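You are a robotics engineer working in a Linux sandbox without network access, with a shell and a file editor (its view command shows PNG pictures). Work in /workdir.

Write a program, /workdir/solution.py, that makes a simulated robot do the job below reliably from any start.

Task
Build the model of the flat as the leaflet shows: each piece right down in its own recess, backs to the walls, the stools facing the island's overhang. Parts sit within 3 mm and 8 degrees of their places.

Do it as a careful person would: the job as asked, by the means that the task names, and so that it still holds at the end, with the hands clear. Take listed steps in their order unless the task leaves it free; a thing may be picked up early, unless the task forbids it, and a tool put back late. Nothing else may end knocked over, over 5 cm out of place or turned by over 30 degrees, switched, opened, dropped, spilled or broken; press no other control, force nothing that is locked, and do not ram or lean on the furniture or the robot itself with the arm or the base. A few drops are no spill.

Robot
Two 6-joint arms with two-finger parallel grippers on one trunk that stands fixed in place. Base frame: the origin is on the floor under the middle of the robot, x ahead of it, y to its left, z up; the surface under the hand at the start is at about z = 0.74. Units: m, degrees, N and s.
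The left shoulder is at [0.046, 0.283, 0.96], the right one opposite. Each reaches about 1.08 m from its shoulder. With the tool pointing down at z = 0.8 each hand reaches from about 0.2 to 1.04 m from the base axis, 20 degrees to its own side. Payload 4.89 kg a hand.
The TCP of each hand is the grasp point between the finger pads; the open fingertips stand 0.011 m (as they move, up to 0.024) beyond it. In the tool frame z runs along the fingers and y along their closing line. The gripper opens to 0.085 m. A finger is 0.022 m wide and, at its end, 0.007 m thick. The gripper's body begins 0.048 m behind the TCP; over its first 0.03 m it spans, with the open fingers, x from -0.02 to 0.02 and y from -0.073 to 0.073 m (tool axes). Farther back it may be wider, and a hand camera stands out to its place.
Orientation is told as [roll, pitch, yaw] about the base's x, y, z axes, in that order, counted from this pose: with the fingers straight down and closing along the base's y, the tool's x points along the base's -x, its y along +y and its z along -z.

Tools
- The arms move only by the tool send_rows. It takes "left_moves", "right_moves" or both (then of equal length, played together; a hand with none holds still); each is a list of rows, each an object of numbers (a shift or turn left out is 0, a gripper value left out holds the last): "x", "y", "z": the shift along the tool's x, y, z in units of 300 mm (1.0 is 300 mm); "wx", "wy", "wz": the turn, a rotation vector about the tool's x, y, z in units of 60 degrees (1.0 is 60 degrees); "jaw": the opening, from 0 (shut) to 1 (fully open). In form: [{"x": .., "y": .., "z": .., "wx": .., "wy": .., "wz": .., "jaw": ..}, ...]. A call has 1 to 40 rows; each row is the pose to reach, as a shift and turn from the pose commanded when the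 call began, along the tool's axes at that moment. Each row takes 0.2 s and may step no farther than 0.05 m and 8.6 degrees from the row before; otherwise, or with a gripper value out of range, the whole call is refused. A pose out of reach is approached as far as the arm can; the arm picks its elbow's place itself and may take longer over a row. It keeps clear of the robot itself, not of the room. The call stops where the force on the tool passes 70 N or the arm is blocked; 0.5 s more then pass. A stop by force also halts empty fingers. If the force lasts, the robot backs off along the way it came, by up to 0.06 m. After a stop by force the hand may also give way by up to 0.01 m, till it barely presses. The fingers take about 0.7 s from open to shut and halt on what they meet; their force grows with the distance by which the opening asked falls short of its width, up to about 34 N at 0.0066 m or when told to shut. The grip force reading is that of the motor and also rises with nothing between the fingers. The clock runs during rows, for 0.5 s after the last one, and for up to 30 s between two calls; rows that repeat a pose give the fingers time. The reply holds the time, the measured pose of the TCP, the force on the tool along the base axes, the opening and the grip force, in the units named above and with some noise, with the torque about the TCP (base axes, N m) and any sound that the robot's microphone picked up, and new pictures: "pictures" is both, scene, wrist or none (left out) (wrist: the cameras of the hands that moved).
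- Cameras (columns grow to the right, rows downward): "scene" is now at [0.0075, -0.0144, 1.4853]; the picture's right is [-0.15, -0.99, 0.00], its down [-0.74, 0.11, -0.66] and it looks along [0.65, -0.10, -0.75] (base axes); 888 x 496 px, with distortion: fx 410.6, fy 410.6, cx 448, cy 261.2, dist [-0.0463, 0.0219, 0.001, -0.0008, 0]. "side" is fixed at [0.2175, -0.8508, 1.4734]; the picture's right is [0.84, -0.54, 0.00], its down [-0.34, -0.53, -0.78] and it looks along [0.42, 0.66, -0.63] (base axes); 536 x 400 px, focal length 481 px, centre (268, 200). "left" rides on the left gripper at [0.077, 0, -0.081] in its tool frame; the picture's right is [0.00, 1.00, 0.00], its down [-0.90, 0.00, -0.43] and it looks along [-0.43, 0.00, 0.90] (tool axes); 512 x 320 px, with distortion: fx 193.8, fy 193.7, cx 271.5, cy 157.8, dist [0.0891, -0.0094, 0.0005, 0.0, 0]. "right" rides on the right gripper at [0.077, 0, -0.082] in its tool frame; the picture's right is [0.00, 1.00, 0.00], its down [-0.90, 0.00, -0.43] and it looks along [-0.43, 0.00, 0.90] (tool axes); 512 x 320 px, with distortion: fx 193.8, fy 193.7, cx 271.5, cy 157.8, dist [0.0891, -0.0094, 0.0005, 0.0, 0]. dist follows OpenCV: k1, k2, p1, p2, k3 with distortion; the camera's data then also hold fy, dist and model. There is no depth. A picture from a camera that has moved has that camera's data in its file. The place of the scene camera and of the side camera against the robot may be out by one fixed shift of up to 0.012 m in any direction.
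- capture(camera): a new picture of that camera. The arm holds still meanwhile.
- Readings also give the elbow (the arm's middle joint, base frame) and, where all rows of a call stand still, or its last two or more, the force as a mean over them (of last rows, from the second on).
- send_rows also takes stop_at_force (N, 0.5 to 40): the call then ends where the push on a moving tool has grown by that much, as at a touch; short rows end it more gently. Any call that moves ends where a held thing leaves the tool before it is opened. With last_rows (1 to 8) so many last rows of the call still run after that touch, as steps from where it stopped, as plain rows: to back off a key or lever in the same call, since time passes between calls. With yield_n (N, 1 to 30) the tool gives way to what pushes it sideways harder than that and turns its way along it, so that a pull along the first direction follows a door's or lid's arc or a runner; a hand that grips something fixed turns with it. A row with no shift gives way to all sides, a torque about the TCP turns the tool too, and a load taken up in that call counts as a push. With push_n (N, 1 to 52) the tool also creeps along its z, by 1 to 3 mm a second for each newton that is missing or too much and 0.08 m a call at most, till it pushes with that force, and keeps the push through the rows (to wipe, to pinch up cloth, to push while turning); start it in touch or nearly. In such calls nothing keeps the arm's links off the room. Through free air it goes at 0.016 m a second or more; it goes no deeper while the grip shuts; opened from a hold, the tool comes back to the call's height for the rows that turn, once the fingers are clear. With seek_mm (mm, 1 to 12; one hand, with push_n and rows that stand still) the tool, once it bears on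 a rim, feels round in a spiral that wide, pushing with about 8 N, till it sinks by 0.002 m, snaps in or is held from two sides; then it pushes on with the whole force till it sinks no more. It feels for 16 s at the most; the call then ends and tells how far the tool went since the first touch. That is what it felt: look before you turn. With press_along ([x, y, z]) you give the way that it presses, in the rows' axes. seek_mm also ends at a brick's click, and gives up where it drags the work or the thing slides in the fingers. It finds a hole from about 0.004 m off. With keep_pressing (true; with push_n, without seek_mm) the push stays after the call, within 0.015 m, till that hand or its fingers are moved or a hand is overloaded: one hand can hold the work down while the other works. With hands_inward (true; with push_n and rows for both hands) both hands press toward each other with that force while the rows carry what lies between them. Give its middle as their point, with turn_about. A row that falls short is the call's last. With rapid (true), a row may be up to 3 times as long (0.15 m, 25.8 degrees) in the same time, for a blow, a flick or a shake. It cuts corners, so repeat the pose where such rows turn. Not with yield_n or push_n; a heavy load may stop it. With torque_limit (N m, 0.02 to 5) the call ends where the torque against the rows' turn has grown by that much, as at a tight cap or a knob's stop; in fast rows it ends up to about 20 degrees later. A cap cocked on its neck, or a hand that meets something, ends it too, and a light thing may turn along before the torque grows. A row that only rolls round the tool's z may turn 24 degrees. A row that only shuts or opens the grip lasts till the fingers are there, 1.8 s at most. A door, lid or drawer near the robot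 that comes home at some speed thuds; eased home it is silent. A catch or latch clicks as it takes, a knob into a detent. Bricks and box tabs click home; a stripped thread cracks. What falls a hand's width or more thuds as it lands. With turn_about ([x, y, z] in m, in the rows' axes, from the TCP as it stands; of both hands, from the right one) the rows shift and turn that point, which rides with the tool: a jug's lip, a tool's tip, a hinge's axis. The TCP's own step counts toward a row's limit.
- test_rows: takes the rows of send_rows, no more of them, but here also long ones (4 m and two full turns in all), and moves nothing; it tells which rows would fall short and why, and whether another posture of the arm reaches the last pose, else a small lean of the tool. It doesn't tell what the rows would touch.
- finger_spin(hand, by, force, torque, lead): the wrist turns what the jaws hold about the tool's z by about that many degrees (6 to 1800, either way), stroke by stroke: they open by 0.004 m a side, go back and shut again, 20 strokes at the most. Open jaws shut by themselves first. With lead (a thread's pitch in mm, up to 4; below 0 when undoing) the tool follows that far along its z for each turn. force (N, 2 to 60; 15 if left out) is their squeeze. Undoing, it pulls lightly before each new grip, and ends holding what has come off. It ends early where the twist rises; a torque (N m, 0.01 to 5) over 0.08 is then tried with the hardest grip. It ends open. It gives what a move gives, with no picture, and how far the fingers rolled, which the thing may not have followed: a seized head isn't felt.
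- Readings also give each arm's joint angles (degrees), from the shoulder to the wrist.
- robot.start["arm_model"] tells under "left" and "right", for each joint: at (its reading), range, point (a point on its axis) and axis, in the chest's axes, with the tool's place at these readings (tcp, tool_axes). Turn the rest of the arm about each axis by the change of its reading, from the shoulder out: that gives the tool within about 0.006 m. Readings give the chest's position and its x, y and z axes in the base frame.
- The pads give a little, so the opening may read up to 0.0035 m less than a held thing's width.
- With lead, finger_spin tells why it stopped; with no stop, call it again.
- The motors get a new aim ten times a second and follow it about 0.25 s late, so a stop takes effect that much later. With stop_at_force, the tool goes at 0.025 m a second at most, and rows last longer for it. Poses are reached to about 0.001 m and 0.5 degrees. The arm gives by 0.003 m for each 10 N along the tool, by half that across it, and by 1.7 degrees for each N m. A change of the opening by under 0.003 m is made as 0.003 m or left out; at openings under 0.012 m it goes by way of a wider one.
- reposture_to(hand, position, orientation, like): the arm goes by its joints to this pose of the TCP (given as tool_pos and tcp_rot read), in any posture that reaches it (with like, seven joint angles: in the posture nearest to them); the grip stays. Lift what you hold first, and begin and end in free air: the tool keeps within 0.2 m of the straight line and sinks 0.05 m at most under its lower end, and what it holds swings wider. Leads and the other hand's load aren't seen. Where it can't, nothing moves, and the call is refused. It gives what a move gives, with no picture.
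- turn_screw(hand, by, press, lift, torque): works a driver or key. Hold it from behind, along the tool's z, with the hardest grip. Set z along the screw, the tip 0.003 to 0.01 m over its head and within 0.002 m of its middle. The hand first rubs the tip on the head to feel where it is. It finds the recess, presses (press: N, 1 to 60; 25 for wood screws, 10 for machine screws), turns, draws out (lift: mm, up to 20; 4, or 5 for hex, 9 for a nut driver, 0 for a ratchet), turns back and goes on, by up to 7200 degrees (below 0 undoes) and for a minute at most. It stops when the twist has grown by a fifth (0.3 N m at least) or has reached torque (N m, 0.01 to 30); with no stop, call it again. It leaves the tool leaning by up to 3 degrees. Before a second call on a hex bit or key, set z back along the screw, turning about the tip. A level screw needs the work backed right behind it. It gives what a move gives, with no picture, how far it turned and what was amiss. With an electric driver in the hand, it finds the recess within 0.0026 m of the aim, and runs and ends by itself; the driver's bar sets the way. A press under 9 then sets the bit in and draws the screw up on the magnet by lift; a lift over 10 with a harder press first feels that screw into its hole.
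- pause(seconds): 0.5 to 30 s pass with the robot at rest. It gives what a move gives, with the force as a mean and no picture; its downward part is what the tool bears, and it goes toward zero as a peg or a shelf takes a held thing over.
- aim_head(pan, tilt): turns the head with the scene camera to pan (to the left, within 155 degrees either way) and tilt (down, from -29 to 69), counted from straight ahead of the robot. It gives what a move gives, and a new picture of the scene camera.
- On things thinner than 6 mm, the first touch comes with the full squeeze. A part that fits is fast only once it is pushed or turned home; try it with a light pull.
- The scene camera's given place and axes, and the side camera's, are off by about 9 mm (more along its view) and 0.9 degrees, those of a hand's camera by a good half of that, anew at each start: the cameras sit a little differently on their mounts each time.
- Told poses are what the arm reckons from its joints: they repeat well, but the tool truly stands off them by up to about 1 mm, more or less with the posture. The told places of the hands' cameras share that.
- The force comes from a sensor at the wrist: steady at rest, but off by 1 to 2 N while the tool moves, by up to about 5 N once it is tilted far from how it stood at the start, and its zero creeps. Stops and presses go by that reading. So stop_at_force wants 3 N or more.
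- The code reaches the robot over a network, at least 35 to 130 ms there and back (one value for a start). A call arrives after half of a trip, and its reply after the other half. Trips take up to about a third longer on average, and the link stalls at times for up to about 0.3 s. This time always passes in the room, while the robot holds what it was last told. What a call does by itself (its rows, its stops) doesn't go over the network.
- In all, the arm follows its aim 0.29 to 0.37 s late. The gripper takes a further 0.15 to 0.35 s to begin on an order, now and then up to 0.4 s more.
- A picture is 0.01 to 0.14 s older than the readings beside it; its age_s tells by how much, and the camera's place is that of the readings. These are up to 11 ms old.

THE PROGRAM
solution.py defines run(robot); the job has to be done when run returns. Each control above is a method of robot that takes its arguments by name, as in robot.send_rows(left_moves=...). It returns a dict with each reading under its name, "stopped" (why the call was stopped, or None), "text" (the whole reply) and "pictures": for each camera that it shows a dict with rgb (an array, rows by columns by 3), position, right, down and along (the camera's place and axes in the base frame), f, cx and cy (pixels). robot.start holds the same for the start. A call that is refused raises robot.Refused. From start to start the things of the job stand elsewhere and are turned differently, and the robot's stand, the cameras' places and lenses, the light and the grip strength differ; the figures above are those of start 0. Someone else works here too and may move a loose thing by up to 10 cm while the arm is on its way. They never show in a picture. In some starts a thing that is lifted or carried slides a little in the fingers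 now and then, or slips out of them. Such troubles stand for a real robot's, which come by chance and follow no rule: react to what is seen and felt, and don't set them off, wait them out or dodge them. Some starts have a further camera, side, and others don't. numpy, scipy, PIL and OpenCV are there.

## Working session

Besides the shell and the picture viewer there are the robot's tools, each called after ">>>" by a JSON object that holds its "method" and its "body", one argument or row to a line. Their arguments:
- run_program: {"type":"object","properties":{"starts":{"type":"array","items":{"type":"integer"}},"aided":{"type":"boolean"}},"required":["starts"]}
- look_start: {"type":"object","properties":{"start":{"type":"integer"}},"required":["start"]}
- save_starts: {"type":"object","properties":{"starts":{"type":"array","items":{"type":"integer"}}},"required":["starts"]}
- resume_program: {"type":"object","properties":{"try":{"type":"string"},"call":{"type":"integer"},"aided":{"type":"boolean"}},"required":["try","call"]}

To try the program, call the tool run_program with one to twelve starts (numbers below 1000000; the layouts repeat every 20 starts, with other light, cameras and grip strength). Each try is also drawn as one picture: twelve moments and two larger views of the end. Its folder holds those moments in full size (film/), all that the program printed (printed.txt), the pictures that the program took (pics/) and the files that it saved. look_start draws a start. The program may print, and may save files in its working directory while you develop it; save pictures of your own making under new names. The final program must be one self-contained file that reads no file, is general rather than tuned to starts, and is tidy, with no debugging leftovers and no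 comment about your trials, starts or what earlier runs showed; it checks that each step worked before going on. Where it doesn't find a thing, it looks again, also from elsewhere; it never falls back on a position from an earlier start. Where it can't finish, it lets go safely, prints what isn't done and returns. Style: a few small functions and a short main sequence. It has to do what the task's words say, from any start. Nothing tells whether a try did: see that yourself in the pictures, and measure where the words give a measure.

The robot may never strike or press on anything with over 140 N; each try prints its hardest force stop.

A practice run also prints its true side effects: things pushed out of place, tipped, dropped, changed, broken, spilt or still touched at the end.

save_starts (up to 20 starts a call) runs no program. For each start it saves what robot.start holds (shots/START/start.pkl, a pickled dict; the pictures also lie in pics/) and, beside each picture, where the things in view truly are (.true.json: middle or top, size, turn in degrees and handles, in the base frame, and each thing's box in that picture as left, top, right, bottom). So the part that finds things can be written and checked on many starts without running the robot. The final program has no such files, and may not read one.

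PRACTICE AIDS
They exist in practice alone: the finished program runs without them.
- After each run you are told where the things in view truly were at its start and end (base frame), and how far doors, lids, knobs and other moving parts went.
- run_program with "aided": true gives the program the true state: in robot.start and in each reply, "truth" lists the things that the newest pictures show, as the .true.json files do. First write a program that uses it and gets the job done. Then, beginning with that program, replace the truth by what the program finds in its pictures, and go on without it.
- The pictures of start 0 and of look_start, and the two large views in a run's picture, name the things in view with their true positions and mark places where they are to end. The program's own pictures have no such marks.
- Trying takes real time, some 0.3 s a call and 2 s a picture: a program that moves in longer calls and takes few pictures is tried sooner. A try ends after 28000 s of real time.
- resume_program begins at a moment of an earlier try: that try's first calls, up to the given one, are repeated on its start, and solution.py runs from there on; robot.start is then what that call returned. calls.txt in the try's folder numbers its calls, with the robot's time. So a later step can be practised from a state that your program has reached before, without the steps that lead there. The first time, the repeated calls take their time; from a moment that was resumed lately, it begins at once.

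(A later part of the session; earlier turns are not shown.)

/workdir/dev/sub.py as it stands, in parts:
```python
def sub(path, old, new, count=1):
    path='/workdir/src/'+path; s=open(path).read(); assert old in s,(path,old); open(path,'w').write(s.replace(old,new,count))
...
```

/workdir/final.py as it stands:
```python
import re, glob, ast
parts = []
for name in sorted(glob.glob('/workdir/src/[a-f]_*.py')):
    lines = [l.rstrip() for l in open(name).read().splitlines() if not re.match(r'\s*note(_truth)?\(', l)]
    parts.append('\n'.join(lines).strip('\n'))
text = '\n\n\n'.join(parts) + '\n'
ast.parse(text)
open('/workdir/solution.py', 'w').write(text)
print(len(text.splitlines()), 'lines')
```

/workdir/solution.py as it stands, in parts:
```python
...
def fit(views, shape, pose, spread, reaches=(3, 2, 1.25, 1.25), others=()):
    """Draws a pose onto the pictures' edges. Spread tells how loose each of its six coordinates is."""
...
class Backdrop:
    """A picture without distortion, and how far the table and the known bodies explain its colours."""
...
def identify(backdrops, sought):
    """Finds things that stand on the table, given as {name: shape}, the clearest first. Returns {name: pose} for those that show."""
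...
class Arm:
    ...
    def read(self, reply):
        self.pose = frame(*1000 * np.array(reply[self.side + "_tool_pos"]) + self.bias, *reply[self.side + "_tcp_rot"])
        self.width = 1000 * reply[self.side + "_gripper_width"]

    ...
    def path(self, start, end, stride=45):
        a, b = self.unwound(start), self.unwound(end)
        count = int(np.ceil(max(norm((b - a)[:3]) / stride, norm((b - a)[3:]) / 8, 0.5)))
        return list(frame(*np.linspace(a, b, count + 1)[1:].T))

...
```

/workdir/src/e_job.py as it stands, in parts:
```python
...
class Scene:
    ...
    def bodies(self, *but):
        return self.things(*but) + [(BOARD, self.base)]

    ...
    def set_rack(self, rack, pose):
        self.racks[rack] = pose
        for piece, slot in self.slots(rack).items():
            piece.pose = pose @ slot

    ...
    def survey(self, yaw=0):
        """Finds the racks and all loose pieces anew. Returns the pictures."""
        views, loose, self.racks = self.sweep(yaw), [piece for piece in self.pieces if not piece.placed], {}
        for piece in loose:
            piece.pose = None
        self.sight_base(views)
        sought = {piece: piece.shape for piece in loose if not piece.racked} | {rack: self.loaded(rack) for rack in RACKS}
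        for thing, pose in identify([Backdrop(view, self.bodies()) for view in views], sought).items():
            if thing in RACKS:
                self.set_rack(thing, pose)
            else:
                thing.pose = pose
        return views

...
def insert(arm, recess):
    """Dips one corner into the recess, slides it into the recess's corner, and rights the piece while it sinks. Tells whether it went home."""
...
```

```bash
cd /workdir; python - <<'EOF'
import sys
sys.path.insert(0,'dev')
from sub import sub
sub('e_job.py','''        for thing, pose in identify([Backdrop(view, self.bodies()) for view in views], sought).items():
            if thing in RACKS:
                self.set_rack(thing, pose)
''','''        for thing, pose in identify([Backdrop(view, self.bodies()) for view in views], sought).items():
            if thing in RACKS:
                self.set_rack(thing, fit(views, sought[thing], pose, [4, 4, 0.02, 0.003, 0.003, 2], (4, 3, 2, 1.25), self.bodies())[0])
''')
EOF
sed -n 262,385p src/e_job.py; cat src/f_main.py; diff <(python final.py; cat solution.py) final_v3.py
```

```text
    if options:
        _, arm, piece.pose, held, opening = max(options, key=lambda option: option[0])
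        return arm, held, opening


def grasp(arm, piece, held, width):
    """Brings the open hand round the piece and shuts it. Where that fails, the hand goes back the way it came."""
    start, opening, target = arm.pose, arm.width, piece.pose @ inv(held)
    arm.send(arm.path(start, target, 5) + [target], stop_at_force=6)
    reached = arm.pose
    if norm((reached - target)[:3, 3]) < 8:
        arm.grip(width - 10)
    note("shut", round(arm.width, 1), (reached - target)[:3, 3])
    if not -4.5 < arm.width - width < 2.5:
        arm.grip(opening)
        arm.move(start, stride=10, hold=0)
        raise Trouble("the fingers did not shut on it")
    arm.piece, arm.held, arm.shut_at, piece.racked = piece, inv(reached) @ piece.pose, arm.width, False
    arm.sag = 30 if is_wall(piece.kind) else 20


def release(arm):
    arm.let_fall()
    arm.grip(arm.width + 9)
    arm.back_off(45)


def pick(scene, arm, piece, held, opening):
    """Takes a standing piece from above. Returns the picture of it between the fingers."""
    def above():
        return at_height(piece.pose @ inv(held), piece.pose[2, 3] + piece.shape.high[2] + 34)

    scene.use(arm)
    scene.travel(arm, above(), max(opening, 50), hold=0)
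    arm.move(above(), hold=2, stride=20)
    inspection = Inspection([arm.look()], piece.shape, scene.bodies(piece))
    seen = inspection.judge(piece.pose, [2, 2, 0.2, 1.5 if is_wall(piece.kind) else 0.05, 0.05, 2], (4, 3, 2, 1.25))
    note("track", coords(inv(piece.pose) @ seen.pose), f"m{seen.match:.2f} a{seen.agree:.2f}")
    if not seen.likely() or norm((seen.pose - piece.pose)[:3, 3]) > 5:
        raise Trouble("it is no longer where it was")
    piece.pose = seen.pose
    arm.move(above(), opening)
    grasp(arm, piece, held, SIZE[piece.kind][int(abs(held[1, 1]) > 0.5)])
    view = arm.look()
    held[[0, 2], 3] = (inv(arm.pose) @ piece.pose)[[0, 2], 3]
    if is_wall(piece.kind):
        arm.held = fit_held_wall(view, piece.shape, held, lifted=False)[0]
    else:
        spread = [0.5, 0.5, 0.1, 0.05, 0.05, 4 if is_table(piece.kind) else 0.5]
        arm.held = inv(arm.pose) @ fit([view], piece.shape, arm.pose @ held, spread, (2, 1.5, 1.25), inspection.others)[0]
    note("gripped", coords(arm.held), (arm.held - held)[:3, 3])
    return view


def measure(scene, arm, grasp_view, gripped):
    """One picture gives the piece in the hand and the recess below it, which is returned. At a first try, doubts call for a new grip."""
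    piece, view, agree = arm.piece, arm.look(), 1.0
    others = scene.things(piece)
    if not is_wall(piece.kind):
        arm.held, agree = fit_held(grasp_view, view, piece, gripped, others)
    elif view.shows(carry(arm.pose @ arm.held, wall_end(piece.shape, gripped)[3:6] - [0, 0, 3]), others).all():
        held, agree = fit_held_wall(view, piece.shape, gripped)
        arm.held = held if agree > 0.7 else arm.held
    note("held", coords(arm.held @ inv(gripped)), round(agree, 2))
    enough = 0.6 if SIZE[piece.kind][0] > 60 and not is_wall(piece.kind) else 0.3
    if not (scene.sight_base([view], piece, arm.pose @ arm.held) and agree > enough or piece.failures):
        raise Trouble("it or its recess is not to be made out")
    others.append((piece.shape, arm.pose @ arm.held))
    return fit([view], BASE, scene.base, [1, 1, 0.3, 0.1, 0.1, 0.3], (1.25,), others)[0] @ piece.recess


def hover(scene, arm, height):
    """The hand pose that holds the piece level over its recess; a wall's foot then shows against the slot."""
    _, aside, above = (inv(arm.held) @ arm.camera @ arm.mount)[:3, 3]
    return scene.base @ arm.piece.recess @ frame(0, is_wall(arm.piece.kind) * aside * min(height, 30) / above, height) @ inv(arm.held)


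def insert(arm, recess):
    """Dips one corner into the recess, slides it into the recess's corner, and rights the piece while it sinks. Tells whether it went home."""
    held, (length, width) = arm.held, SIZE[arm.piece.kind]
    end = -1 if held[0, 0] > -0.5 else 1
    corner = frame(end * length / 2, width / 2, 0)
    roll, pitch = (11, 1.6) if is_wall(arm.piece.kind) else (7, np.clip(np.degrees(5.5 / length), 2, 7))

    def hand(inside_x, inside_y, z, rolled=1.0, pitched=1.0):
        return recess @ corner @ frame(-end * inside_x, -inside_y, z, -roll * rolled, end * pitch * pitched) @ inv(held @ corner)

    def height():
        return (inv(recess) @ arm.pose @ held @ corner)[2, 3]

    arm.send(arm.path(arm.pose, hand(2.5, 2.5, 9)) + [hand(2.5, 2.5, z) for z in (7, 5, 4, 3, 2, 1, 0, -1, -2, -3, -4)], stop_at_force=3)
    touch, dip = height(), 0.5 - min(width * np.sin(np.radians(roll)), length * np.sin(np.radians(pitch)))
    note("   touch", round(touch, 1), round(dip, 1))
    if touch > 6:
        return False
    held = frame(z=-max(0, touch - dip)) @ held
    z, low = min(touch, dip) - 0.6, 2.5 - RECESS_DEPTH
    slide = [hand(inset, inset, z) for inset in (1.5, 0.5, -0.5, -1.5, -1.5)]
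    sink = [hand(-1.5, -1.5, z + (low - z) * t, 1 - t) for t in (0.2, 0.4, 0.6, 0.8, 1)]
    right = [hand(-1.5, -1.5 + t, low, 0, 1 - t) for t in (0.25, 0.5, 0.75, 1)]
    if arm.send(slide + sink + right, stop_at_force=12):
        note("   jam", round(height(), 1))
        return False
    arm.send([hand(-0.7, -0.5, low - k, 0, 0) for k in range(1, 9)], stop_at_force=7)
    note("   down", round(height(), 1))
    return height() < 2 - RECESS_DEPTH


def place(scene, piece, arm, held, opening):
    """Takes a standing piece to its recess and sets it in."""
    note("grip", piece.kind, arm.side, coords(held), opening)
    grasp_view, low = pick(scene, arm, piece, held, opening), 18 if is_wall(piece.kind) else 14
    gripped = arm.held
    arm.rise(16, 6)
    for _ in range(2):
        scene.travel(arm, hover(scene, arm, low))
        measure(scene, arm, grasp_view, gripped)
        arm.move(hover(scene, arm, max(low, (arm.pose @ arm.held)[2, 3] - BASE_Z)), stride=5, hold=0)
        arm.move(hover(scene, arm, low), stride=5, hold=2, stop_at_force=6)
        if insert(arm, measure(scene, arm, grasp_view, gripped)):
            release(arm)
            piece.placed = True
            return
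        arm.rise(20, 6)
def run(robot):
    scene = Scene(robot)
    try:
        scene.overview()
        for arm in scene.arms:
            scene.calibrate(arm)
        scene.survey()
        build(scene)
        scene.doubt(scene.pieces)
        build(scene)
    except Trouble as trouble:
        print("Stopped:", trouble)
    for arm in scene.arms:
        with suppress(Trouble):
            if scene.base is not None:
                scene.park(arm)
    missing = [piece.kind for piece in scene.pieces if piece.unsure or not piece.placed]
    print("Not in place: " + ", ".join(missing) if missing else "All pieces sit in their recesses.")


1d0
< 1570 lines
193,194c192,193
<            "black": (0.18, 0.12, -1, 0.1, 0.1, 0.8), "cream": (0.26, -0.1, 0.4, 0.045, 0.08, 0.7), "tan": (0.33, -0.13, 0.2, 0.07, 0.12, 0.8),
<            "floor": (0.38, -0.15, -0.5, 0.12, 0.22, 0.8), "glass": (-0.02, 0.14, 0.35, 0.07, 0.07, 0.6), "oak": (0.36, -0.17, 0.35, 0.075, 0.045, 1.0)}
---
>            "black": (0.18, 0.12, -1, 0.1, 0.1, 0.8), "cream": (0.26, -0.1, 0.4, 0.045, 0.08, 0.7), "tan": (0.34, -0.14, 0.1, 0.07, 0.12, 0.7),
>            "floor": (0.38, -0.15, -0.5, 0.12, 0.22, 0.8), "glass": (-0.02, 0.14, 0.35, 0.07, 0.07, 0.6)}
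267,268c266,267
< RACKS = {Shape([box("oak", -105, 105, -100, 100, 0, 22)], 6.0): {"blue wall": -75, "cream wall": -25, "balcony wall": 25, "panelled wall": 75},
<          Shape([box("oak", -95, 95, -75, 75, 0, 22)], 6.0): {"marble wall": -50, "window wall": 0, "brown wall": 50}}
---
> RACKS = {Shape([box("wood", -105, 105, -100, 100, 0, 22)], 6.0): {"blue wall": -75, "cream wall": -25, "balcony wall": 25, "panelled wall": 75},
>          Shape([box("wood", -95, 95, -75, 75, 0, 22)], 6.0): {"marble wall": -50, "window wall": 0, "brown wall": 50}}
476d474
<     b[(b < 0) & (np.array(list(COLOURS)) == "oak")] /= 4  # the racks turn yellower in the shade, but never as grey as a wall
681,682d678
<         if self.wall and clearance(carry(pose, self.shape.middle), [body for body in self.others if body[0].high[1] < 5]) < 2:
<             agree = 0.0  # those are another wall's edges
1092c1088
<                 self.set_rack(thing, fit(views, sought[thing], pose, [4, 4, 0.02, 0.003, 0.003, 2], (4, 3, 2, 1.25), self.bodies())[0])
---
>                 self.set_rack(thing, pose)
1208c1204
<     arm.sag = 30 if is_wall(piece.kind) else 20
---
>     arm.sag = 30 if is_wall(piece.kind) else 12
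1251,1252c1247
<     enough = 0.6 if SIZE[piece.kind][0] > 60 and not is_wall(piece.kind) else 0.3
<     if not (scene.sight_base([view], piece, arm.pose @ arm.held) and agree > enough or piece.failures):
---
>     if not (scene.sight_base([view], piece, arm.pose @ arm.held) and agree > 0.3 or piece.failures):
```

```bash
cd /workdir; cat src/c_a_vision.py; cat src/c_z_search.py
```

```text
# ---------------------------------------------------------------- measuring in pictures

PADS = frame(z=-12)


class View:
    """A picture with its camera. The mount corrects the camera's told place; covers are bodies that ride with it."""

    def __init__(self, picture, mount=np.eye(4)):
        self.rgb = picture["rgb"].astype(np.float32)
        self.told = np.eye(4)
        self.told[:3, :3] = Rotation.from_matrix(np.array([picture[k] for k in ("right", "down", "along")]).T).as_matrix()
        self.told[:3, 3] = 1000 * np.array(picture["position"])
        self.pose, self.hand, self.covers = self.told @ mount, None, []
        self.focal = np.array([picture["f"], picture.get("fy", picture["f"])])
        self.centre = np.array([picture["cx"], picture["cy"]])
        self.dist = np.array(picture.get("dist", np.zeros(5)), float)

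    def pixels(self, points):
        """Projects points given in the camera's frame."""
        k1, k2, p1, p2, k3 = self.dist
        depth = np.maximum(points[..., 2], 1e-3)
        x, y = points[..., 0] / depth, points[..., 1] / depth
        r = np.minimum(x * x + y * y, 4.0)
        g = 1 + r * (k1 + r * (k2 + r * k3))
        bent = np.stack([x * g + 2 * p1 * x * y + p2 * (r + 2 * x * x), y * g + p1 * (r + 2 * y * y) + 2 * p2 * x * y], -1)
        return bent * self.focal + self.centre

    def shows(self, points, others=()):
        """Tells which points lie in the picture and behind none of the other bodies."""
        uv = self.pixels(carry(inv(self.pose), points))
        seen = ((uv >= 3) & (uv <= np.array(self.rgb.shape[1::-1]) - 4)).all(1)
        for shape, pose in [*self.covers, *others]:
            if seen.any():
                seen[seen] = ~shape.hides(carry(inv(pose), points[seen]), (inv(pose) @ self.pose)[:3, 3], 1.0)
        return seen

    def edges(self, shape, pose, others=()):
        """The shape's edge samples that show: their points, pixels, stretches in pixels, and which are creases."""
        local = inv(self.pose) @ pose
        at, along, crease = shape.outline(inv(local)[:3, 3])
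        seen = self.shows(carry(pose, at), others)
        uv = self.pixels(carry(local, at[seen]))
        return at[seen], uv, self.pixels(carry(local, (at + along)[seen])) - uv, crease[seen]


def sample(image, uv, method=cv2.INTER_LINEAR):
    uv = uv.astype(np.float32)
    return cv2.remap(image, uv[..., 0], uv[..., 1], method, borderMode=cv2.BORDER_REPLICATE)


def match_edges(view, shape, pose, reach, others=()):
    """Finds for each edge sample the picture's edge within reach: points, pixels found, normals and weights."""
    at, uv, run, crease = view.edges(shape, pose, others)
    if not len(at):
        return at, uv, run, np.zeros(0), np.zeros(0)
    tangent = unit(run)
    normal = tangent[:, ::-1] * [-1, 1]
    steps = np.arange(-reach - 1, reach + 1.01, 0.25)
    profile = sum(sample(view.rgb, (uv + shift * tangent)[:, None] + steps[:, None] * normal[:, None], cv2.INTER_CUBIC) for shift in (-0.8, 0, 0.8)) / 3
    slope = norm(profile[:, 6:] - profile[:, :-6], axis=2)
    before, here, after, steps = slope[:, :-2], slope[:, 1:-1], slope[:, 2:], steps[4:-4]
    merit = np.where((here >= before) & (here > after), here * np.exp(-0.5 * (steps / reach) ** 2), 0)
    pick = np.arange(len(at)), merit.argmax(1)
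    a, b, c = before[pick], here[pick], after[pick]
    offset = steps[pick[1]] + 0.125 * (a - c) / np.minimum(a - 2 * b + c, -1e-6)
    length = np.minimum(norm(run, axis=1) / 2, 1) * np.where(crease, 0.4, 1)
    return at, uv + np.clip(offset, -reach, reach)[:, None] * normal, normal, length * (merit[pick] > 0) * np.clip((b - 8) / 30, 0, 1), length


def settle(views, matches, placings, x, spread, tolerance):
    """Robust Gauss-Newton steps on x, where placings(x) gives the body's pose in each camera. Returns x and the share of edges that agree."""
    def misses(x):
        return np.concatenate([((view.pixels(carry(local, m[0])) - m[1]) * m[2]).sum(1) for view, m, local in zip(views, matches, placings(x))])
    weight, length = (np.concatenate([m[i] for m in matches]) for i in (3, 4))
    for _ in range(3):
        miss = misses(x)
        slope = np.array([(misses(x + d) - miss) / 0.01 for d in 0.01 * np.eye(len(x))]).T
        w = weight / (1 + (miss / tolerance) ** 2)
        x = x - np.linalg.solve(slope.T @ (w[:, None] * slope) + np.diag(1 / np.square(spread)), slope.T @ (w * miss) + x / np.square(spread))
    return x, length[(np.abs(misses(x)) < 0.7) & (weight > 0)].sum() / (length.sum() + 3)


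def fit(views, shape, pose, spread, reaches=(3, 2, 1.25, 1.25), others=()):
    """Draws a pose onto the pictures' edges. Spread tells how loose each of its six coordinates is."""
    x = np.zeros(6)
    for reach in reaches:
        matches = [match_edges(view, shape, pose @ frame(*x), reach, others) for view in views]
        x, agree = settle(views, matches, lambda x: [inv(view.pose) @ pose @ frame(*x) for view in views], x, spread, reach / 3)
    return pose @ frame(*x), agree


def edge_strength(view, uv, tangent):
    """How clearly the picture has an edge along the tangent at these pixels, from 0 to 1."""
    shade = cv2.GaussianBlur(np.log(view.rgb + 25), (0, 0), 0.6)
    du, dv = (sample(cv2.Sobel(shade, -1, *order, scale=1 / 8), uv) for order in ((1, 0), (0, 1)))
    edge = np.maximum(norm(dv * tangent[:, :1] - du * tangent[:, 1:], axis=2) - norm(du * tangent[:, :1] + dv * tangent[:, 1:], axis=2), 0)
    return edge / (edge + 0.04)


def best_slide(view, points, score, moves):
    """Of these moves between the finger pads, the one after which the points' pixels score best; small moves are preferred."""
    uv = view.pixels(carry(inv(view.pose) @ view.hand @ PADS @ frame(*moves.T), points))
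    merit = score(uv) - np.abs(moves) @ [0.02, 0, 0.005, 0, 0.005, 0.002]
    return moves[merit.argmax()], merit.max()


class Tracing:
    """A held piece's edges just as the picture taken at the grasp shows them, in the frame of the finger pads."""

    def __init__(self, view, shape, held):
        local = inv(view.pose) @ view.hand @ held
        at, found, normal, weight, length = match_edges(view, shape, view.hand @ held, 1.5)
        clear = weight > 0.3 * length
        at, found, normal, weight = carry(local, at[clear]), found[clear], normal[clear], weight[clear]
        scale = at[:, 2:] / view.focal[0] * [1, 1, 0]
        at += np.insert(found - view.pixels(at), 2, 0, 1) * scale
        self.tangent, self.weight, back = normal[:, ::-1] * [1, -1], weight, inv(view.hand @ PADS) @ view.pose
        self.at, self.along = carry(back, at), (2 * weight[:, None] * np.insert(self.tangent, 2, 0, 1) * scale) @ back[:3, :3].T

    def outline(self, eye):
        return self.at, self.along, np.zeros(len(self.at), bool)


def fit_held(grasp, view, piece, held, others):
    """Measures furniture that may have slid and swung between the fingers since the grasp. A table, held by its round top, may also have spun."""
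    tracing, pads = Tracing(grasp, piece.shape, held), view.hand @ PADS
    weight = tracing.weight * view.shows(carry(pads, tracing.at), others)

    def score(uv):
        return edge_strength(view, uv, tracing.tangent) @ weight / (weight.sum() + 1)

    spin = 3 if is_table(piece.kind) else 0.3
    unmoved = fit([view], tracing, pads, [0.01, 0.3, 0.01, 0.01, 0.01, 0.3], (1.25,), others)[1]
    move = best_slide(view, tracing.at, score, grid(span(-2, 2, 1), [0], span(-16, 3, 0.5), [0], span(-14, 14, 1), [0]))[0]
    if is_table(piece.kind):
        move = best_slide(view, tracing.at, score, move + grid([0], [0], span(-1, 1, 0.5), [0], span(-8, 8, 1), span(-40, 40, 2)))[0]
    pose, agree = fit([view], tracing, pads @ frame(*move), [0.2, 0.3, 1, 0.05, 1, spin], (1.5, 1.25), others)
    note("   unmoved", round(unmoved, 2), round(agree, 2), coords(inv(pads) @ pose))
    return (inv(view.hand) @ pose @ inv(PADS) @ held, agree) if agree > unmoved + 0.1 else (held, unmoved)


def wall_end(shape, held):
    """Points at the end of a held wall that faces the camera: across the cap, across the foot, along the cap, and down the end."""
    side = np.sign(held[0, 0])
    across = [[x, y, z] for x, z in ((-1, 80), (0, 0)) for y in (-1.5, 0, 1.5)]
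    points = np.array(across + [[x, 0, 80] for x in span(-9, -2, 1)] + [[0, 0, z] for z in range(8, 66, 6)])
    return (points + [shape.high[0], 0, 0]) * [-side, 1, 1]


def fit_held_wall(view, shape, held, lifted=True):
    """Measures a wall, which the camera sees edge-on, by the end of its grey cap and, once lifted, by its foot against the dark slot."""
    def score(uv):
        def uneven(uv):
            return np.maximum(np.ptp(sample(view.rgb, uv), axis=1).max(1) - 20, 0) / 120

        rise = sample(view.rgb, uv[:, :6] - [0, 0.75], cv2.INTER_CUBIC) - sample(view.rgb, uv[:, :6] + [0, 0.75], cv2.INTER_CUBIC)
        cap, foot = (np.sqrt(np.maximum(step.mean(1).max(1), 0) / 60) for step in (rise[:, :3], -rise[:, 3:]))
        cap -= uneven(uv[:, 6:14])
        return (cap + foot) / 2 - uneven(uv[:, 14:]) if lifted else cap

    moves = grid([0], [0], span(-16, 4, 0.25), [0], span(-12, 12, 0.125), [0]) if lifted else grid(span(-6, 6, 0.1), *[[0]] * 5)
    move, merit = best_slide(view, carry(inv(PADS) @ held, wall_end(shape, held)), score, moves)
    pose = view.hand @ PADS @ frame(*move) @ inv(PADS) @ held
    return inv(view.hand) @ fit([view], shape, pose, [0.01, 0.5, 0.01, 0.2, 0.003, 0.3], (1.25, 1.25))[0], merit


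# ---------------------------------------------------------------- finding things by their colours

FAR = 2000.0


def likeness(rgb):
    """How much each pixel looks like each of COLOURS, from 0 to 1."""
    red, green, blue = np.moveaxis(np.log(cv2.GaussianBlur(rgb, (0, 0), 0.6) + 8), 2, 0)
    tone = np.dstack([red - green, blue - green, (red + green + blue) / 3])
    table = (tone[..., 0] < -0.04) & (tone[..., 1] < 0.02) & (tone[..., 0] + tone[..., 1] < -0.18)
    if table.sum() < 200:
        raise Trouble("the table does not show")
    palette = np.float32(list(COLOURS.values()))
    a, b, shade = (tone[..., i, None] - np.median(tone[table, i]) - palette[:, i] for i in range(3))
    a[(a < 0) & (rgb[..., :1] > 247)] = 0  # overexposed red may truly be redder
    b[(b < 0) & (np.array(list(COLOURS)) == "oak")] /= 4  # the racks turn yellower in the shade, but never as grey as a wall
    misfit = np.square(a / palette[:, 3]) + np.square(b / palette[:, 4]) + np.square(np.maximum(shade / 0.2, -shade / palette[:, 5]))
    return np.float16(1 / (1 + np.square(misfit / 6)))


class Backdrop:
    """A picture without distortion, and how far the table and the known bodies explain its colours."""

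    def __init__(self, view, bodies=()):
        size = view.rgb.shape[:2]
        self.pose, self.lens = view.pose, np.r_[np.c_[np.diag(view.focal), view.centre + 0.5], [[0, 0, 1]]]
        self.rays = np.float32(np.dstack([(np.indices(size)[::-1].transpose(1, 2, 0) - view.centre) / view.focal, np.ones(size)]))
        uv = view.pixels(self.rays)
        self.likeness = likeness(sample(view.rgb, uv))
        self.explained = np.float32(self.likeness[..., 0])
        table = cv2.erode(np.uint8(cv2.blur(self.explained, (3, 3)) > 0.6), np.ones((5, 5)))
        if not table.any():
            raise Trouble("the table does not show")
        self.rim = cv2.convexHull(cv2.findNonZero(table))[:, 0]
        cv2.fillConvexPoly(table, self.rim, 1)
        self.inside = np.pad(((uv > 0) & (uv < np.array(size[::-1]) - 1)).all(2)[1:-1, 1:-1], 1)
        self.depth = np.float32(FAR * self.inside * cv2.dilate(table, np.ones((5, 5))))
        for shape, pose in [*view.covers, *bodies]:
            self.add(shape, pose)

    def draw(self, shape, pose, margin=0.15):
        """The pixels at which a body would show, its depth there, and how much they look like it."""
        back = inv(pose) @ self.pose
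        corners = carry(inv(back), grid(*zip(shape.low - margin, shape.high + margin))) @ self.lens.T
        uv = corners[:, :2] / np.maximum(corners[:, 2:], 1)
        (left, top), (right, bottom) = np.clip([uv.min(0), uv.max(0) + 2], 0, self.depth.shape[::-1]).astype(int)
        v, u = grid(range(top, bottom), range(left, right)).astype(int).T
        entries = FAR * shape.entries(back[:3, 3], carry(back, FAR * self.rays[v, u]), margin)
        colour = np.array([list(COLOURS).index(part[0]) for part in shape.parts])[entries.argmin(1)]
        front = self.inside[v, u] & (entries.min(1) < np.where(self.depth[v, u] > 0, self.depth[v, u], FAR))
        return (v[front], u[front]), entries.min(1)[front], np.float32(self.likeness[v, u, colour][front])

    def add(self, shape, pose):
        """Draws a body in. The leaflet with its drawings explains any colour."""
        paper = shape in (LEAFLET, STAND)
        pixels, depth, like = self.draw(shape, pose, 2 if paper else 0.15)
        self.depth[pixels], self.explained[pixels] = depth, 0.85 * self.likeness[pixels].max(1) if paper else like

    def floor_points(self, rays, height):
        rays, eye = rays @ self.pose[:3, :3].T, self.pose[:3, 3]
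        rays = rays[rays[:, 2] < -0.3]
        return eye + rays * (height - eye[2]) / rays[:, 2:]

    def gain(self, shape, poses, stride):
        """For each pose, how many more pixels the shape explains there, and how many it covers."""
        at, colour, shown = (values[..., ::stride] for values in shape.skin)
        local, (rows, columns) = inv(self.pose) @ poses, self.depth.shape
        x, y, z = np.float32(self.lens @ local[:, :3]).transpose(1, 0, 2) @ at
        z = np.maximum(z, 20)
        pixel = np.clip(y / z, 0, rows - 1).astype(np.int32) * columns + np.clip(x / z, 0, columns - 1).astype(np.int32)
        area = shown[((inv(local)[:, :3, 3] - shape.middle) @ DIRECTIONS.T).argmax(1)] * (z - 2 < self.depth.take(pixel)) / z ** 2
        gain = area * (self.likeness.take(pixel * len(COLOURS) + colour) - self.explained.take(pixel))
        return np.array([gain.sum(1), area.sum(1)]) * stride * self.lens[0, 0] ** 2

    def spots(self, shape, height, step):
        """Grid cells at this height that lie behind unexplained pixels of the shape's colours."""
        like = self.likeness[..., np.unique(shape.skin[1])].max(2) - self.explained
        rays = self.rays[cv2.erode(np.uint8((like > 0.4) & (self.depth > 160)), np.ones((2, 2))) > 0]
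        return np.unique(np.rint(self.floor_points(rays, height)[:, :2] / step), axis=0)


def gains(backdrops, shape, poses, stride=1):
    return np.hstack([sum(backdrop.gain(shape, part, stride) for backdrop in backdrops) for part in np.array_split(poses, 1 + len(poses) // (100 * stride))])


def nudged(shape, poses, moves):
    """The poses after shifts and turns about the shape's middle, along the base frame's axes."""
    middle = frame(*carry(poses, shape.middle).T)
    return middle @ frame(*moves.T) @ inv(middle) @ poses


def climb(backdrops, shape, poses, spread, keep=16, rounds=8):
    """Improves the most promising poses by ever smaller random steps. Returns the best, its gain and the gain's share of its area."""
    if len(poses) > 200:
        poses = poses[np.argsort(-gains(backdrops, shape, poses, 7)[0])[:200]]
    merit = gains(backdrops, shape, poses)[0]
    for scale, count in zip(np.geomspace(1, 0.12, rounds), np.geomspace(keep, 2, rounds)):
        trials = np.repeat(poses[np.argsort(-merit)[:round(count)]], 24, 0)
        trials = nudged(shape, trials, RANDOM.normal(size=(len(trials), 6)) * spread * scale * (np.arange(len(trials))[:, None] % 24 > 0))
        gain, area = gains(backdrops, shape, trials)
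        best = gain.reshape(-1, 24).argmax(1) + np.arange(0, len(trials), 24)
        poses, merit = trials[best], gain[best]
    return trials[gain.argmax()], gain.max(), gain.max() / (area[gain.argmax()] + 10)


def scatter(backdrops, shape, stance, count):
    """Poses as in the stance, turned every way, at the places where the pictures show something of the shape's colours."""
    step, middle = 3 + norm(shape.high[:2] - shape.low[:2]) / 18, carry(stance, shape.middle)
    cells, votes = np.unique(np.vstack([backdrop.spots(shape, middle[2], step) for backdrop in backdrops]), axis=0, return_counts=True)
    x, y = np.repeat(step * cells[np.argsort(-votes * RANDOM.uniform(size=len(votes)))[:count]] if len(cells) else np.zeros((1, 2)), 10, 0).T
    return frame(x, y, 0, 0, 0, 36 * (np.arange(len(x)) + RANDOM.uniform(size=len(x)))) @ frame(*-middle[:2]) @ stance, step


def turned(shape, pose, step):
    """The pose turned about the upright through the shape's middle, in steps all the way round."""
    return nudged(shape, pose, grid([0], [0], [0], [0], [0], range(0, 360, step)))


def flipped(shape, pose):
    """The poses in which the shape fills about the same space another way round."""
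    size, turns = shape.high - shape.low, np.tile(np.eye(4), (24, 1, 1))
    turns[:, :3, :3] = Rotation.create_group("O").as_matrix()
    alike = np.abs(np.abs(turns[:, :3, :3]) @ size - size).max(1) < 17
    return pose @ frame(*shape.middle) @ turns[alike] @ frame(*-shape.middle)


def seek(backdrops, shape, stance=frame(z=TABLE_Z)):
    """Searches the pictures for a shape that stands as in the stance."""
    poses, step = scatter(backdrops, shape, stance, 700)
    pose = climb(backdrops, shape, poses, [step, step, 0, 0, 0, 10])[0]
    return climb(backdrops, shape, turned(shape, pose, 90), [step / 2, step / 2, 0, 0, 0, 5], 4)


def fit_mount(views, base):
    """Finds the error of a hand camera's mount together with the base's pose."""
    def placings(x):
        return [inv(view.told @ frame(*x[:6])) @ base @ frame(*x[6:]) for view in views]

    matches, x = [], np.zeros(12)
    for view in views:
        pose = climb([Backdrop(view)], BOARD, base @ frame(*grid(span(-40, 40, 8), span(-40, 40, 8), [-8, 0, 8], [0], [0], [-3, 0, 3]).T), [4, 4, 4, 0.5, 0.5, 1], rounds=12)[0]
        matches.append(match_edges(view, BASE, fit([view], BASE, pose, [3, 3, 3, 1, 1, 1])[0], 1.25))
    for tolerance in (30, 5, 1, 0.6, 0.4, 0.4):
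        x, agree = settle(views, matches, placings, x, [8, 8, 8, 1, 1, 1, 20, 20, 1, 0.01, 0.01, 3], tolerance)
        if tolerance <= 1:
            for view in views:
                view.pose = view.told @ frame(*x[:6])
            matches = [match_edges(view, BASE, base @ frame(*x[6:]), 1.5) for view in views]
    return frame(*x[:6]), base @ frame(*x[6:]), agree


def fit_leaflet(views, pose, others):
    guesses = nudged(LEAFLET, pose, grid(span(-60, 60, 10), span(-60, 60, 10), [0], [0], [0], [-5, 0, 5]))
    pose = climb([Backdrop(view, others) for view in views], LEAFLET, guesses, [5, 5, 0, 0, 0, 2])[0]
    return fit(views, LEAFLET, pose, [5, 1, 5, 0.2, 0.2, 2], (5, 3, 2, 1.25), others)[0]


def identify(backdrops, sought):
    """Finds things that stand on the table, given as {name: shape}, the clearest first. Returns {name: pose} for those that show."""
    guesses, found = {name: seek(backdrops, shape) for name, shape in sought.items()}, {}
    while guesses:
        name = max(guesses, key=lambda name: guesses[name][1] * guesses[name][2])
        shape, (pose, gain, share) = sought[name], guesses.pop(name)
        note("   found", getattr(name, "kind", "rack"), coords(pose)[[0, 1, 5]].round(), round(gain), round(share, 2))
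        if gain < 40 or share < 0.35:
            continue
        found[name] = pose
        for backdrop in backdrops:
            backdrop.add(shape, pose)
        for other, (pose, gain, _) in guesses.items():
            if gains(backdrops, sought[other], pose[None])[0, 0] < 0.9 * gain:
                guesses[other] = seek(backdrops, sought[other])
    return found


def resting(shape, attitude, height=TABLE_Z):
    """The attitude, raised or lowered so that the shape's lowest corner is at this height."""
    return frame(z=height - carry(attitude, shape.corners)[:, 2].min()) @ attitude


@dataclass
class Sighting:
    pose: np.ndarray
    gain: float
    match: float
    agree: float
    area: float
    prior: float

    def likely(self):
        return self.match > 0.45 and self.agree > 0.3

    def clear(self):
        return self.match > 0.68 and self.agree > 0.6


def likeliest(sightings, bonus=0.0):
    """The sighting that colours and edges bear out best; the first has the bonus."""
    area = max(s.area for s in sightings) + 20
    merits = [s.gain / area + 0.6 * s.agree + s.prior + bonus * (s is sightings[0]) for s in sightings]
    note("      best", *(f"{m:.2f}({s.match:.2f},{s.agree:.2f})" for m, s in zip(merits, sightings)))
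    return sightings[int(np.argmax(merits))]


class Inspection:
    """Close pictures of one piece among the other bodies. Trust tells how much a sighting at the expected pose is preferred."""

    def __init__(self, views, shape, others, expected=np.eye(4), trust=0.0):
        self.views, self.shape, self.others, self.expected, self.trust = views, shape, others, expected, trust
        self.backdrops, self.wall = [Backdrop(view, others) for view in views], shape.high[1] < 5

    def shift(self, pose):
        return norm(carry(pose - self.expected, self.shape.middle))

    def capped(self, pose):
        """From -0.5 to 0.5, how grey the pictures are where the cap of an upright wall would be."""
        like = np.concatenate([backdrop.draw(CAP, pose)[2] for backdrop in self.backdrops])
        return (like - 0.5).sum() / (len(like) + 5) if self.wall and tilt(pose) < 40 else 0.0

    def judge(self, pose, spread, reaches=(2, 1.25, 1.25), prior=0.0):
        """Fits the pose to the edges, and tells how well colours and edges bear it out."""
        pose, agree = fit(self.views, self.shape, pose, spread, reaches, self.others)
        if self.wall and clearance(carry(pose, self.shape.middle), [body for body in self.others if body[0].high[1] < 5]) < 2:
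            agree = 0.0  # those are another wall's edges
        drawn = [(backdrop, *backdrop.draw(self.shape, pose)) for backdrop in self.backdrops]
        like, before = np.hstack([np.array([like, backdrop.explained[pixels]])[:, backdrop.depth[pixels] > 0] for backdrop, pixels, _, like in drawn])
        prior += 0.3 * self.capped(pose) + self.trust * (np.abs(carry(pose - self.expected, self.shape.corners)) < [6, 6, 2]).all()
        return Sighting(pose, (like - before).sum(), like.sum() / (len(like) + 20), agree, len(like), prior)

    def levelled(self, pose):
        """The poses close to this one in which the piece lies flat on what is under it, the nearest first."""
        axis, heights = pose[:3, np.abs(pose[2, :3]).argmax()], [TABLE_Z]
        turn = Rotation.from_rotvec(unit(np.cross(axis, [0, 0, axis[2]])) * np.arccos(min(1, abs(axis[2]))))
        pose = nudged(self.shape, pose, np.r_[0, 0, 0, turn.as_euler("xyz", degrees=True)])
        for shape, at in self.others:
            if (shape is BOARD or shape in RACKS) and (np.abs(carry(inv(at) @ pose, self.shape.middle)) < shape.high)[:2].all():
                heights = [BASE_Z, BASE_Z - RECESS_DEPTH if shape is BOARD else RACKED_Z][:1 + (tilt(pose) < 1)]
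        return sorted((resting(self.shape, pose, height) for height in heights), key=lambda option: abs(option[2, 3] - pose[2, 3]))

    def level(self, pose, reaches=(2, 1.25, 1.25)):
        up = np.abs(pose[2, :3])
        return self.judge(pose, np.r_[0.1 + 2 * (1 - up), 0.02 + 3 * up], reaches, 0.09)

    def flat(self, pose):
        return self.level(climb(self.backdrops, self.shape, pose[None], [4, 4, 0, 0, 0, 6], 2)[0])

    def free(self, pose):
        """Fits all six coordinates. A piece that comes out nearly level and just off a surface is set onto it."""
        seen = self.judge(climb(self.backdrops, self.shape, pose[None], [3, 3, 3, 6, 6, 6], 3, 12)[0], [2, 2, 2, 3, 3, 3])
        level = self.levelled(seen.pose)[0]
        shift = carry(seen.pose - level, self.shape.corners)
        return self.flat(level) if np.ptp(shift, axis=0).max() < 3.5 and abs(shift[:, 2].mean()) < 6 else seen

    def leaning(self, pose):
        """For a wall, sightings of it tipped about its foot."""
        rolls = (-19, -12, -6, 6, 12, 19) if self.wall else ()
        return [self.judge(pose @ frame(z=9, roll=roll) @ frame(z=-9), [2, 1.5, 1, 3, 1, 1.5], (4, 2.5, 1.5, 1.25)) for roll in rolls]

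    def near(self):
        """The best sighting close to the expected pose, or to that pose turned round."""
        guesses = np.vstack([turned(self.shape, level, 90 if self.shape.high[0] < 20 else 180) for level in self.levelled(self.expected)])
        flat = likeliest([self.level(guesses[0], (3, 2, 1.25, 1.25)), *map(self.flat, guesses)], 0.02)
        return likeliest([flat, self.free(flat.pose), self.free(self.expected), *self.leaning(self.expected)])

    def anywhere(self):
        """Searches the whole pictures for the piece in any attitude."""
        found = []
        for roll, pitch in [(roll, 0) for roll in range(0, 360, 45)] + [(0, 90), (0, -90)]:
            poses = np.vstack([scatter(self.backdrops, self.shape, resting(self.shape, frame(roll=roll, pitch=pitch), z), 250)[0] for z in (TABLE_Z, BASE_Z)])
            pose = climb(self.backdrops, self.shape, poses, [6, 6, 4, 8, 8, 10], 8)[0]
            found += [*map(self.flat, self.levelled(pose)), self.free(pose)]
        first = likeliest(found)
        return likeliest([first, *map(self.free, flipped(self.shape, first.pose)), *self.leaning(first.pose)])

    def right_way_up(self, seen):
        """Tells a wall's cap from its foot: by the colour on top where it stands free, else by the windows or by where the foot was last."""
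        options = [self.judge(pose, [0.01] * 6, (1.25,)) for pose in (seen.pose, seen.pose @ frame(z=80, roll=180))]
        upright, inverted = sorted(options, key=lambda option: tilt(option.pose))
        if tilt(upright.pose) < 5 and upright.pose[2, 3] < TABLE_Z + 6:
            note("   grey", round(self.capped(upright.pose), 2))
            return upright if self.capped(upright.pose) > -0.08 else inverted
        return likeliest(sorted(options, key=lambda option: norm((option.pose - self.expected)[:3, 3])), 0.25 if tilt(upright.pose) < 40 else 0.04)

    def find(self):
        """The best sighting of the piece: near the expected pose or, unless it clearly stands there, anywhere."""
        seen = self.near()
        if not (seen.clear() and self.shift(seen.pose) < 8 and tilt(seen.pose) < 3):
            seen = likeliest([seen, self.anywhere()], 0.04)
        return self.right_way_up(seen) if self.wall else seen
```

```bash
cd /workdir; python final.py; cp solution.py final_v4.py; rm -rf src_v22; cp -r src src_v22; python - <<'EOF'
import ast,re,collections
s=open('/workdir/solution.py').read(); t=ast.parse(s)
names=[n.name for n in ast.walk(t) if isinstance(n,(ast.FunctionDef,ast.ClassDef))]
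names+=[x.id for n in t.body if isinstance(n,ast.Assign) for tg in n.targets for x in ast.walk(tg) if isinstance(x,ast.Name)]
print([n for n in names if len(re.findall(r'\b'+n+r'\b',s))<2])
print('note' in s, 'truth' in s, 'open(' in s)
import importlib.util
sp=importlib.util.spec_from_file_location('s','/workdir/solution.py'); m=importlib.util.module_from_spec(sp); import sys; sys.modules['s']=m; sp.loader.exec_module(m); print('ok')
EOF
head -30 solution.py
```

```text
1570 lines
[]
False False False
ok
"""Builds the model flat. Lengths are in mm, angles in degrees, poses are 4x4 matrices in the robot's base frame."""
from contextlib import suppress
from dataclasses import dataclass
from functools import cached_property
from itertools import product

import cv2
import numpy as np
from numpy.linalg import inv, norm
from scipy.spatial import ConvexHull
from scipy.spatial.transform import Rotation

RANDOM = np.random.default_rng(0)


class Trouble(Exception):
    """A step did not work out."""


class Lost(Trouble):
    """A piece is nowhere to be seen."""


# ---------------------------------------------------------------- geometry

def frame(x=0.0, y=0.0, z=0.0, roll=0.0, pitch=0.0, yaw=0.0):
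    """A pose from its coordinates; arrays of coordinates give a stack of poses."""
    values = np.stack(np.broadcast_arrays(x, y, z, roll, pitch, yaw), -1).astype(float)
    pose = np.tile(np.eye(4), values.shape[:-1] + (1, 1))
    pose[..., :3, :3] = Rotation.from_euler("xyz", values[..., 3:].reshape(-1, 3), degrees=True).as_matrix().reshape(pose[..., :3, :3].shape)
```

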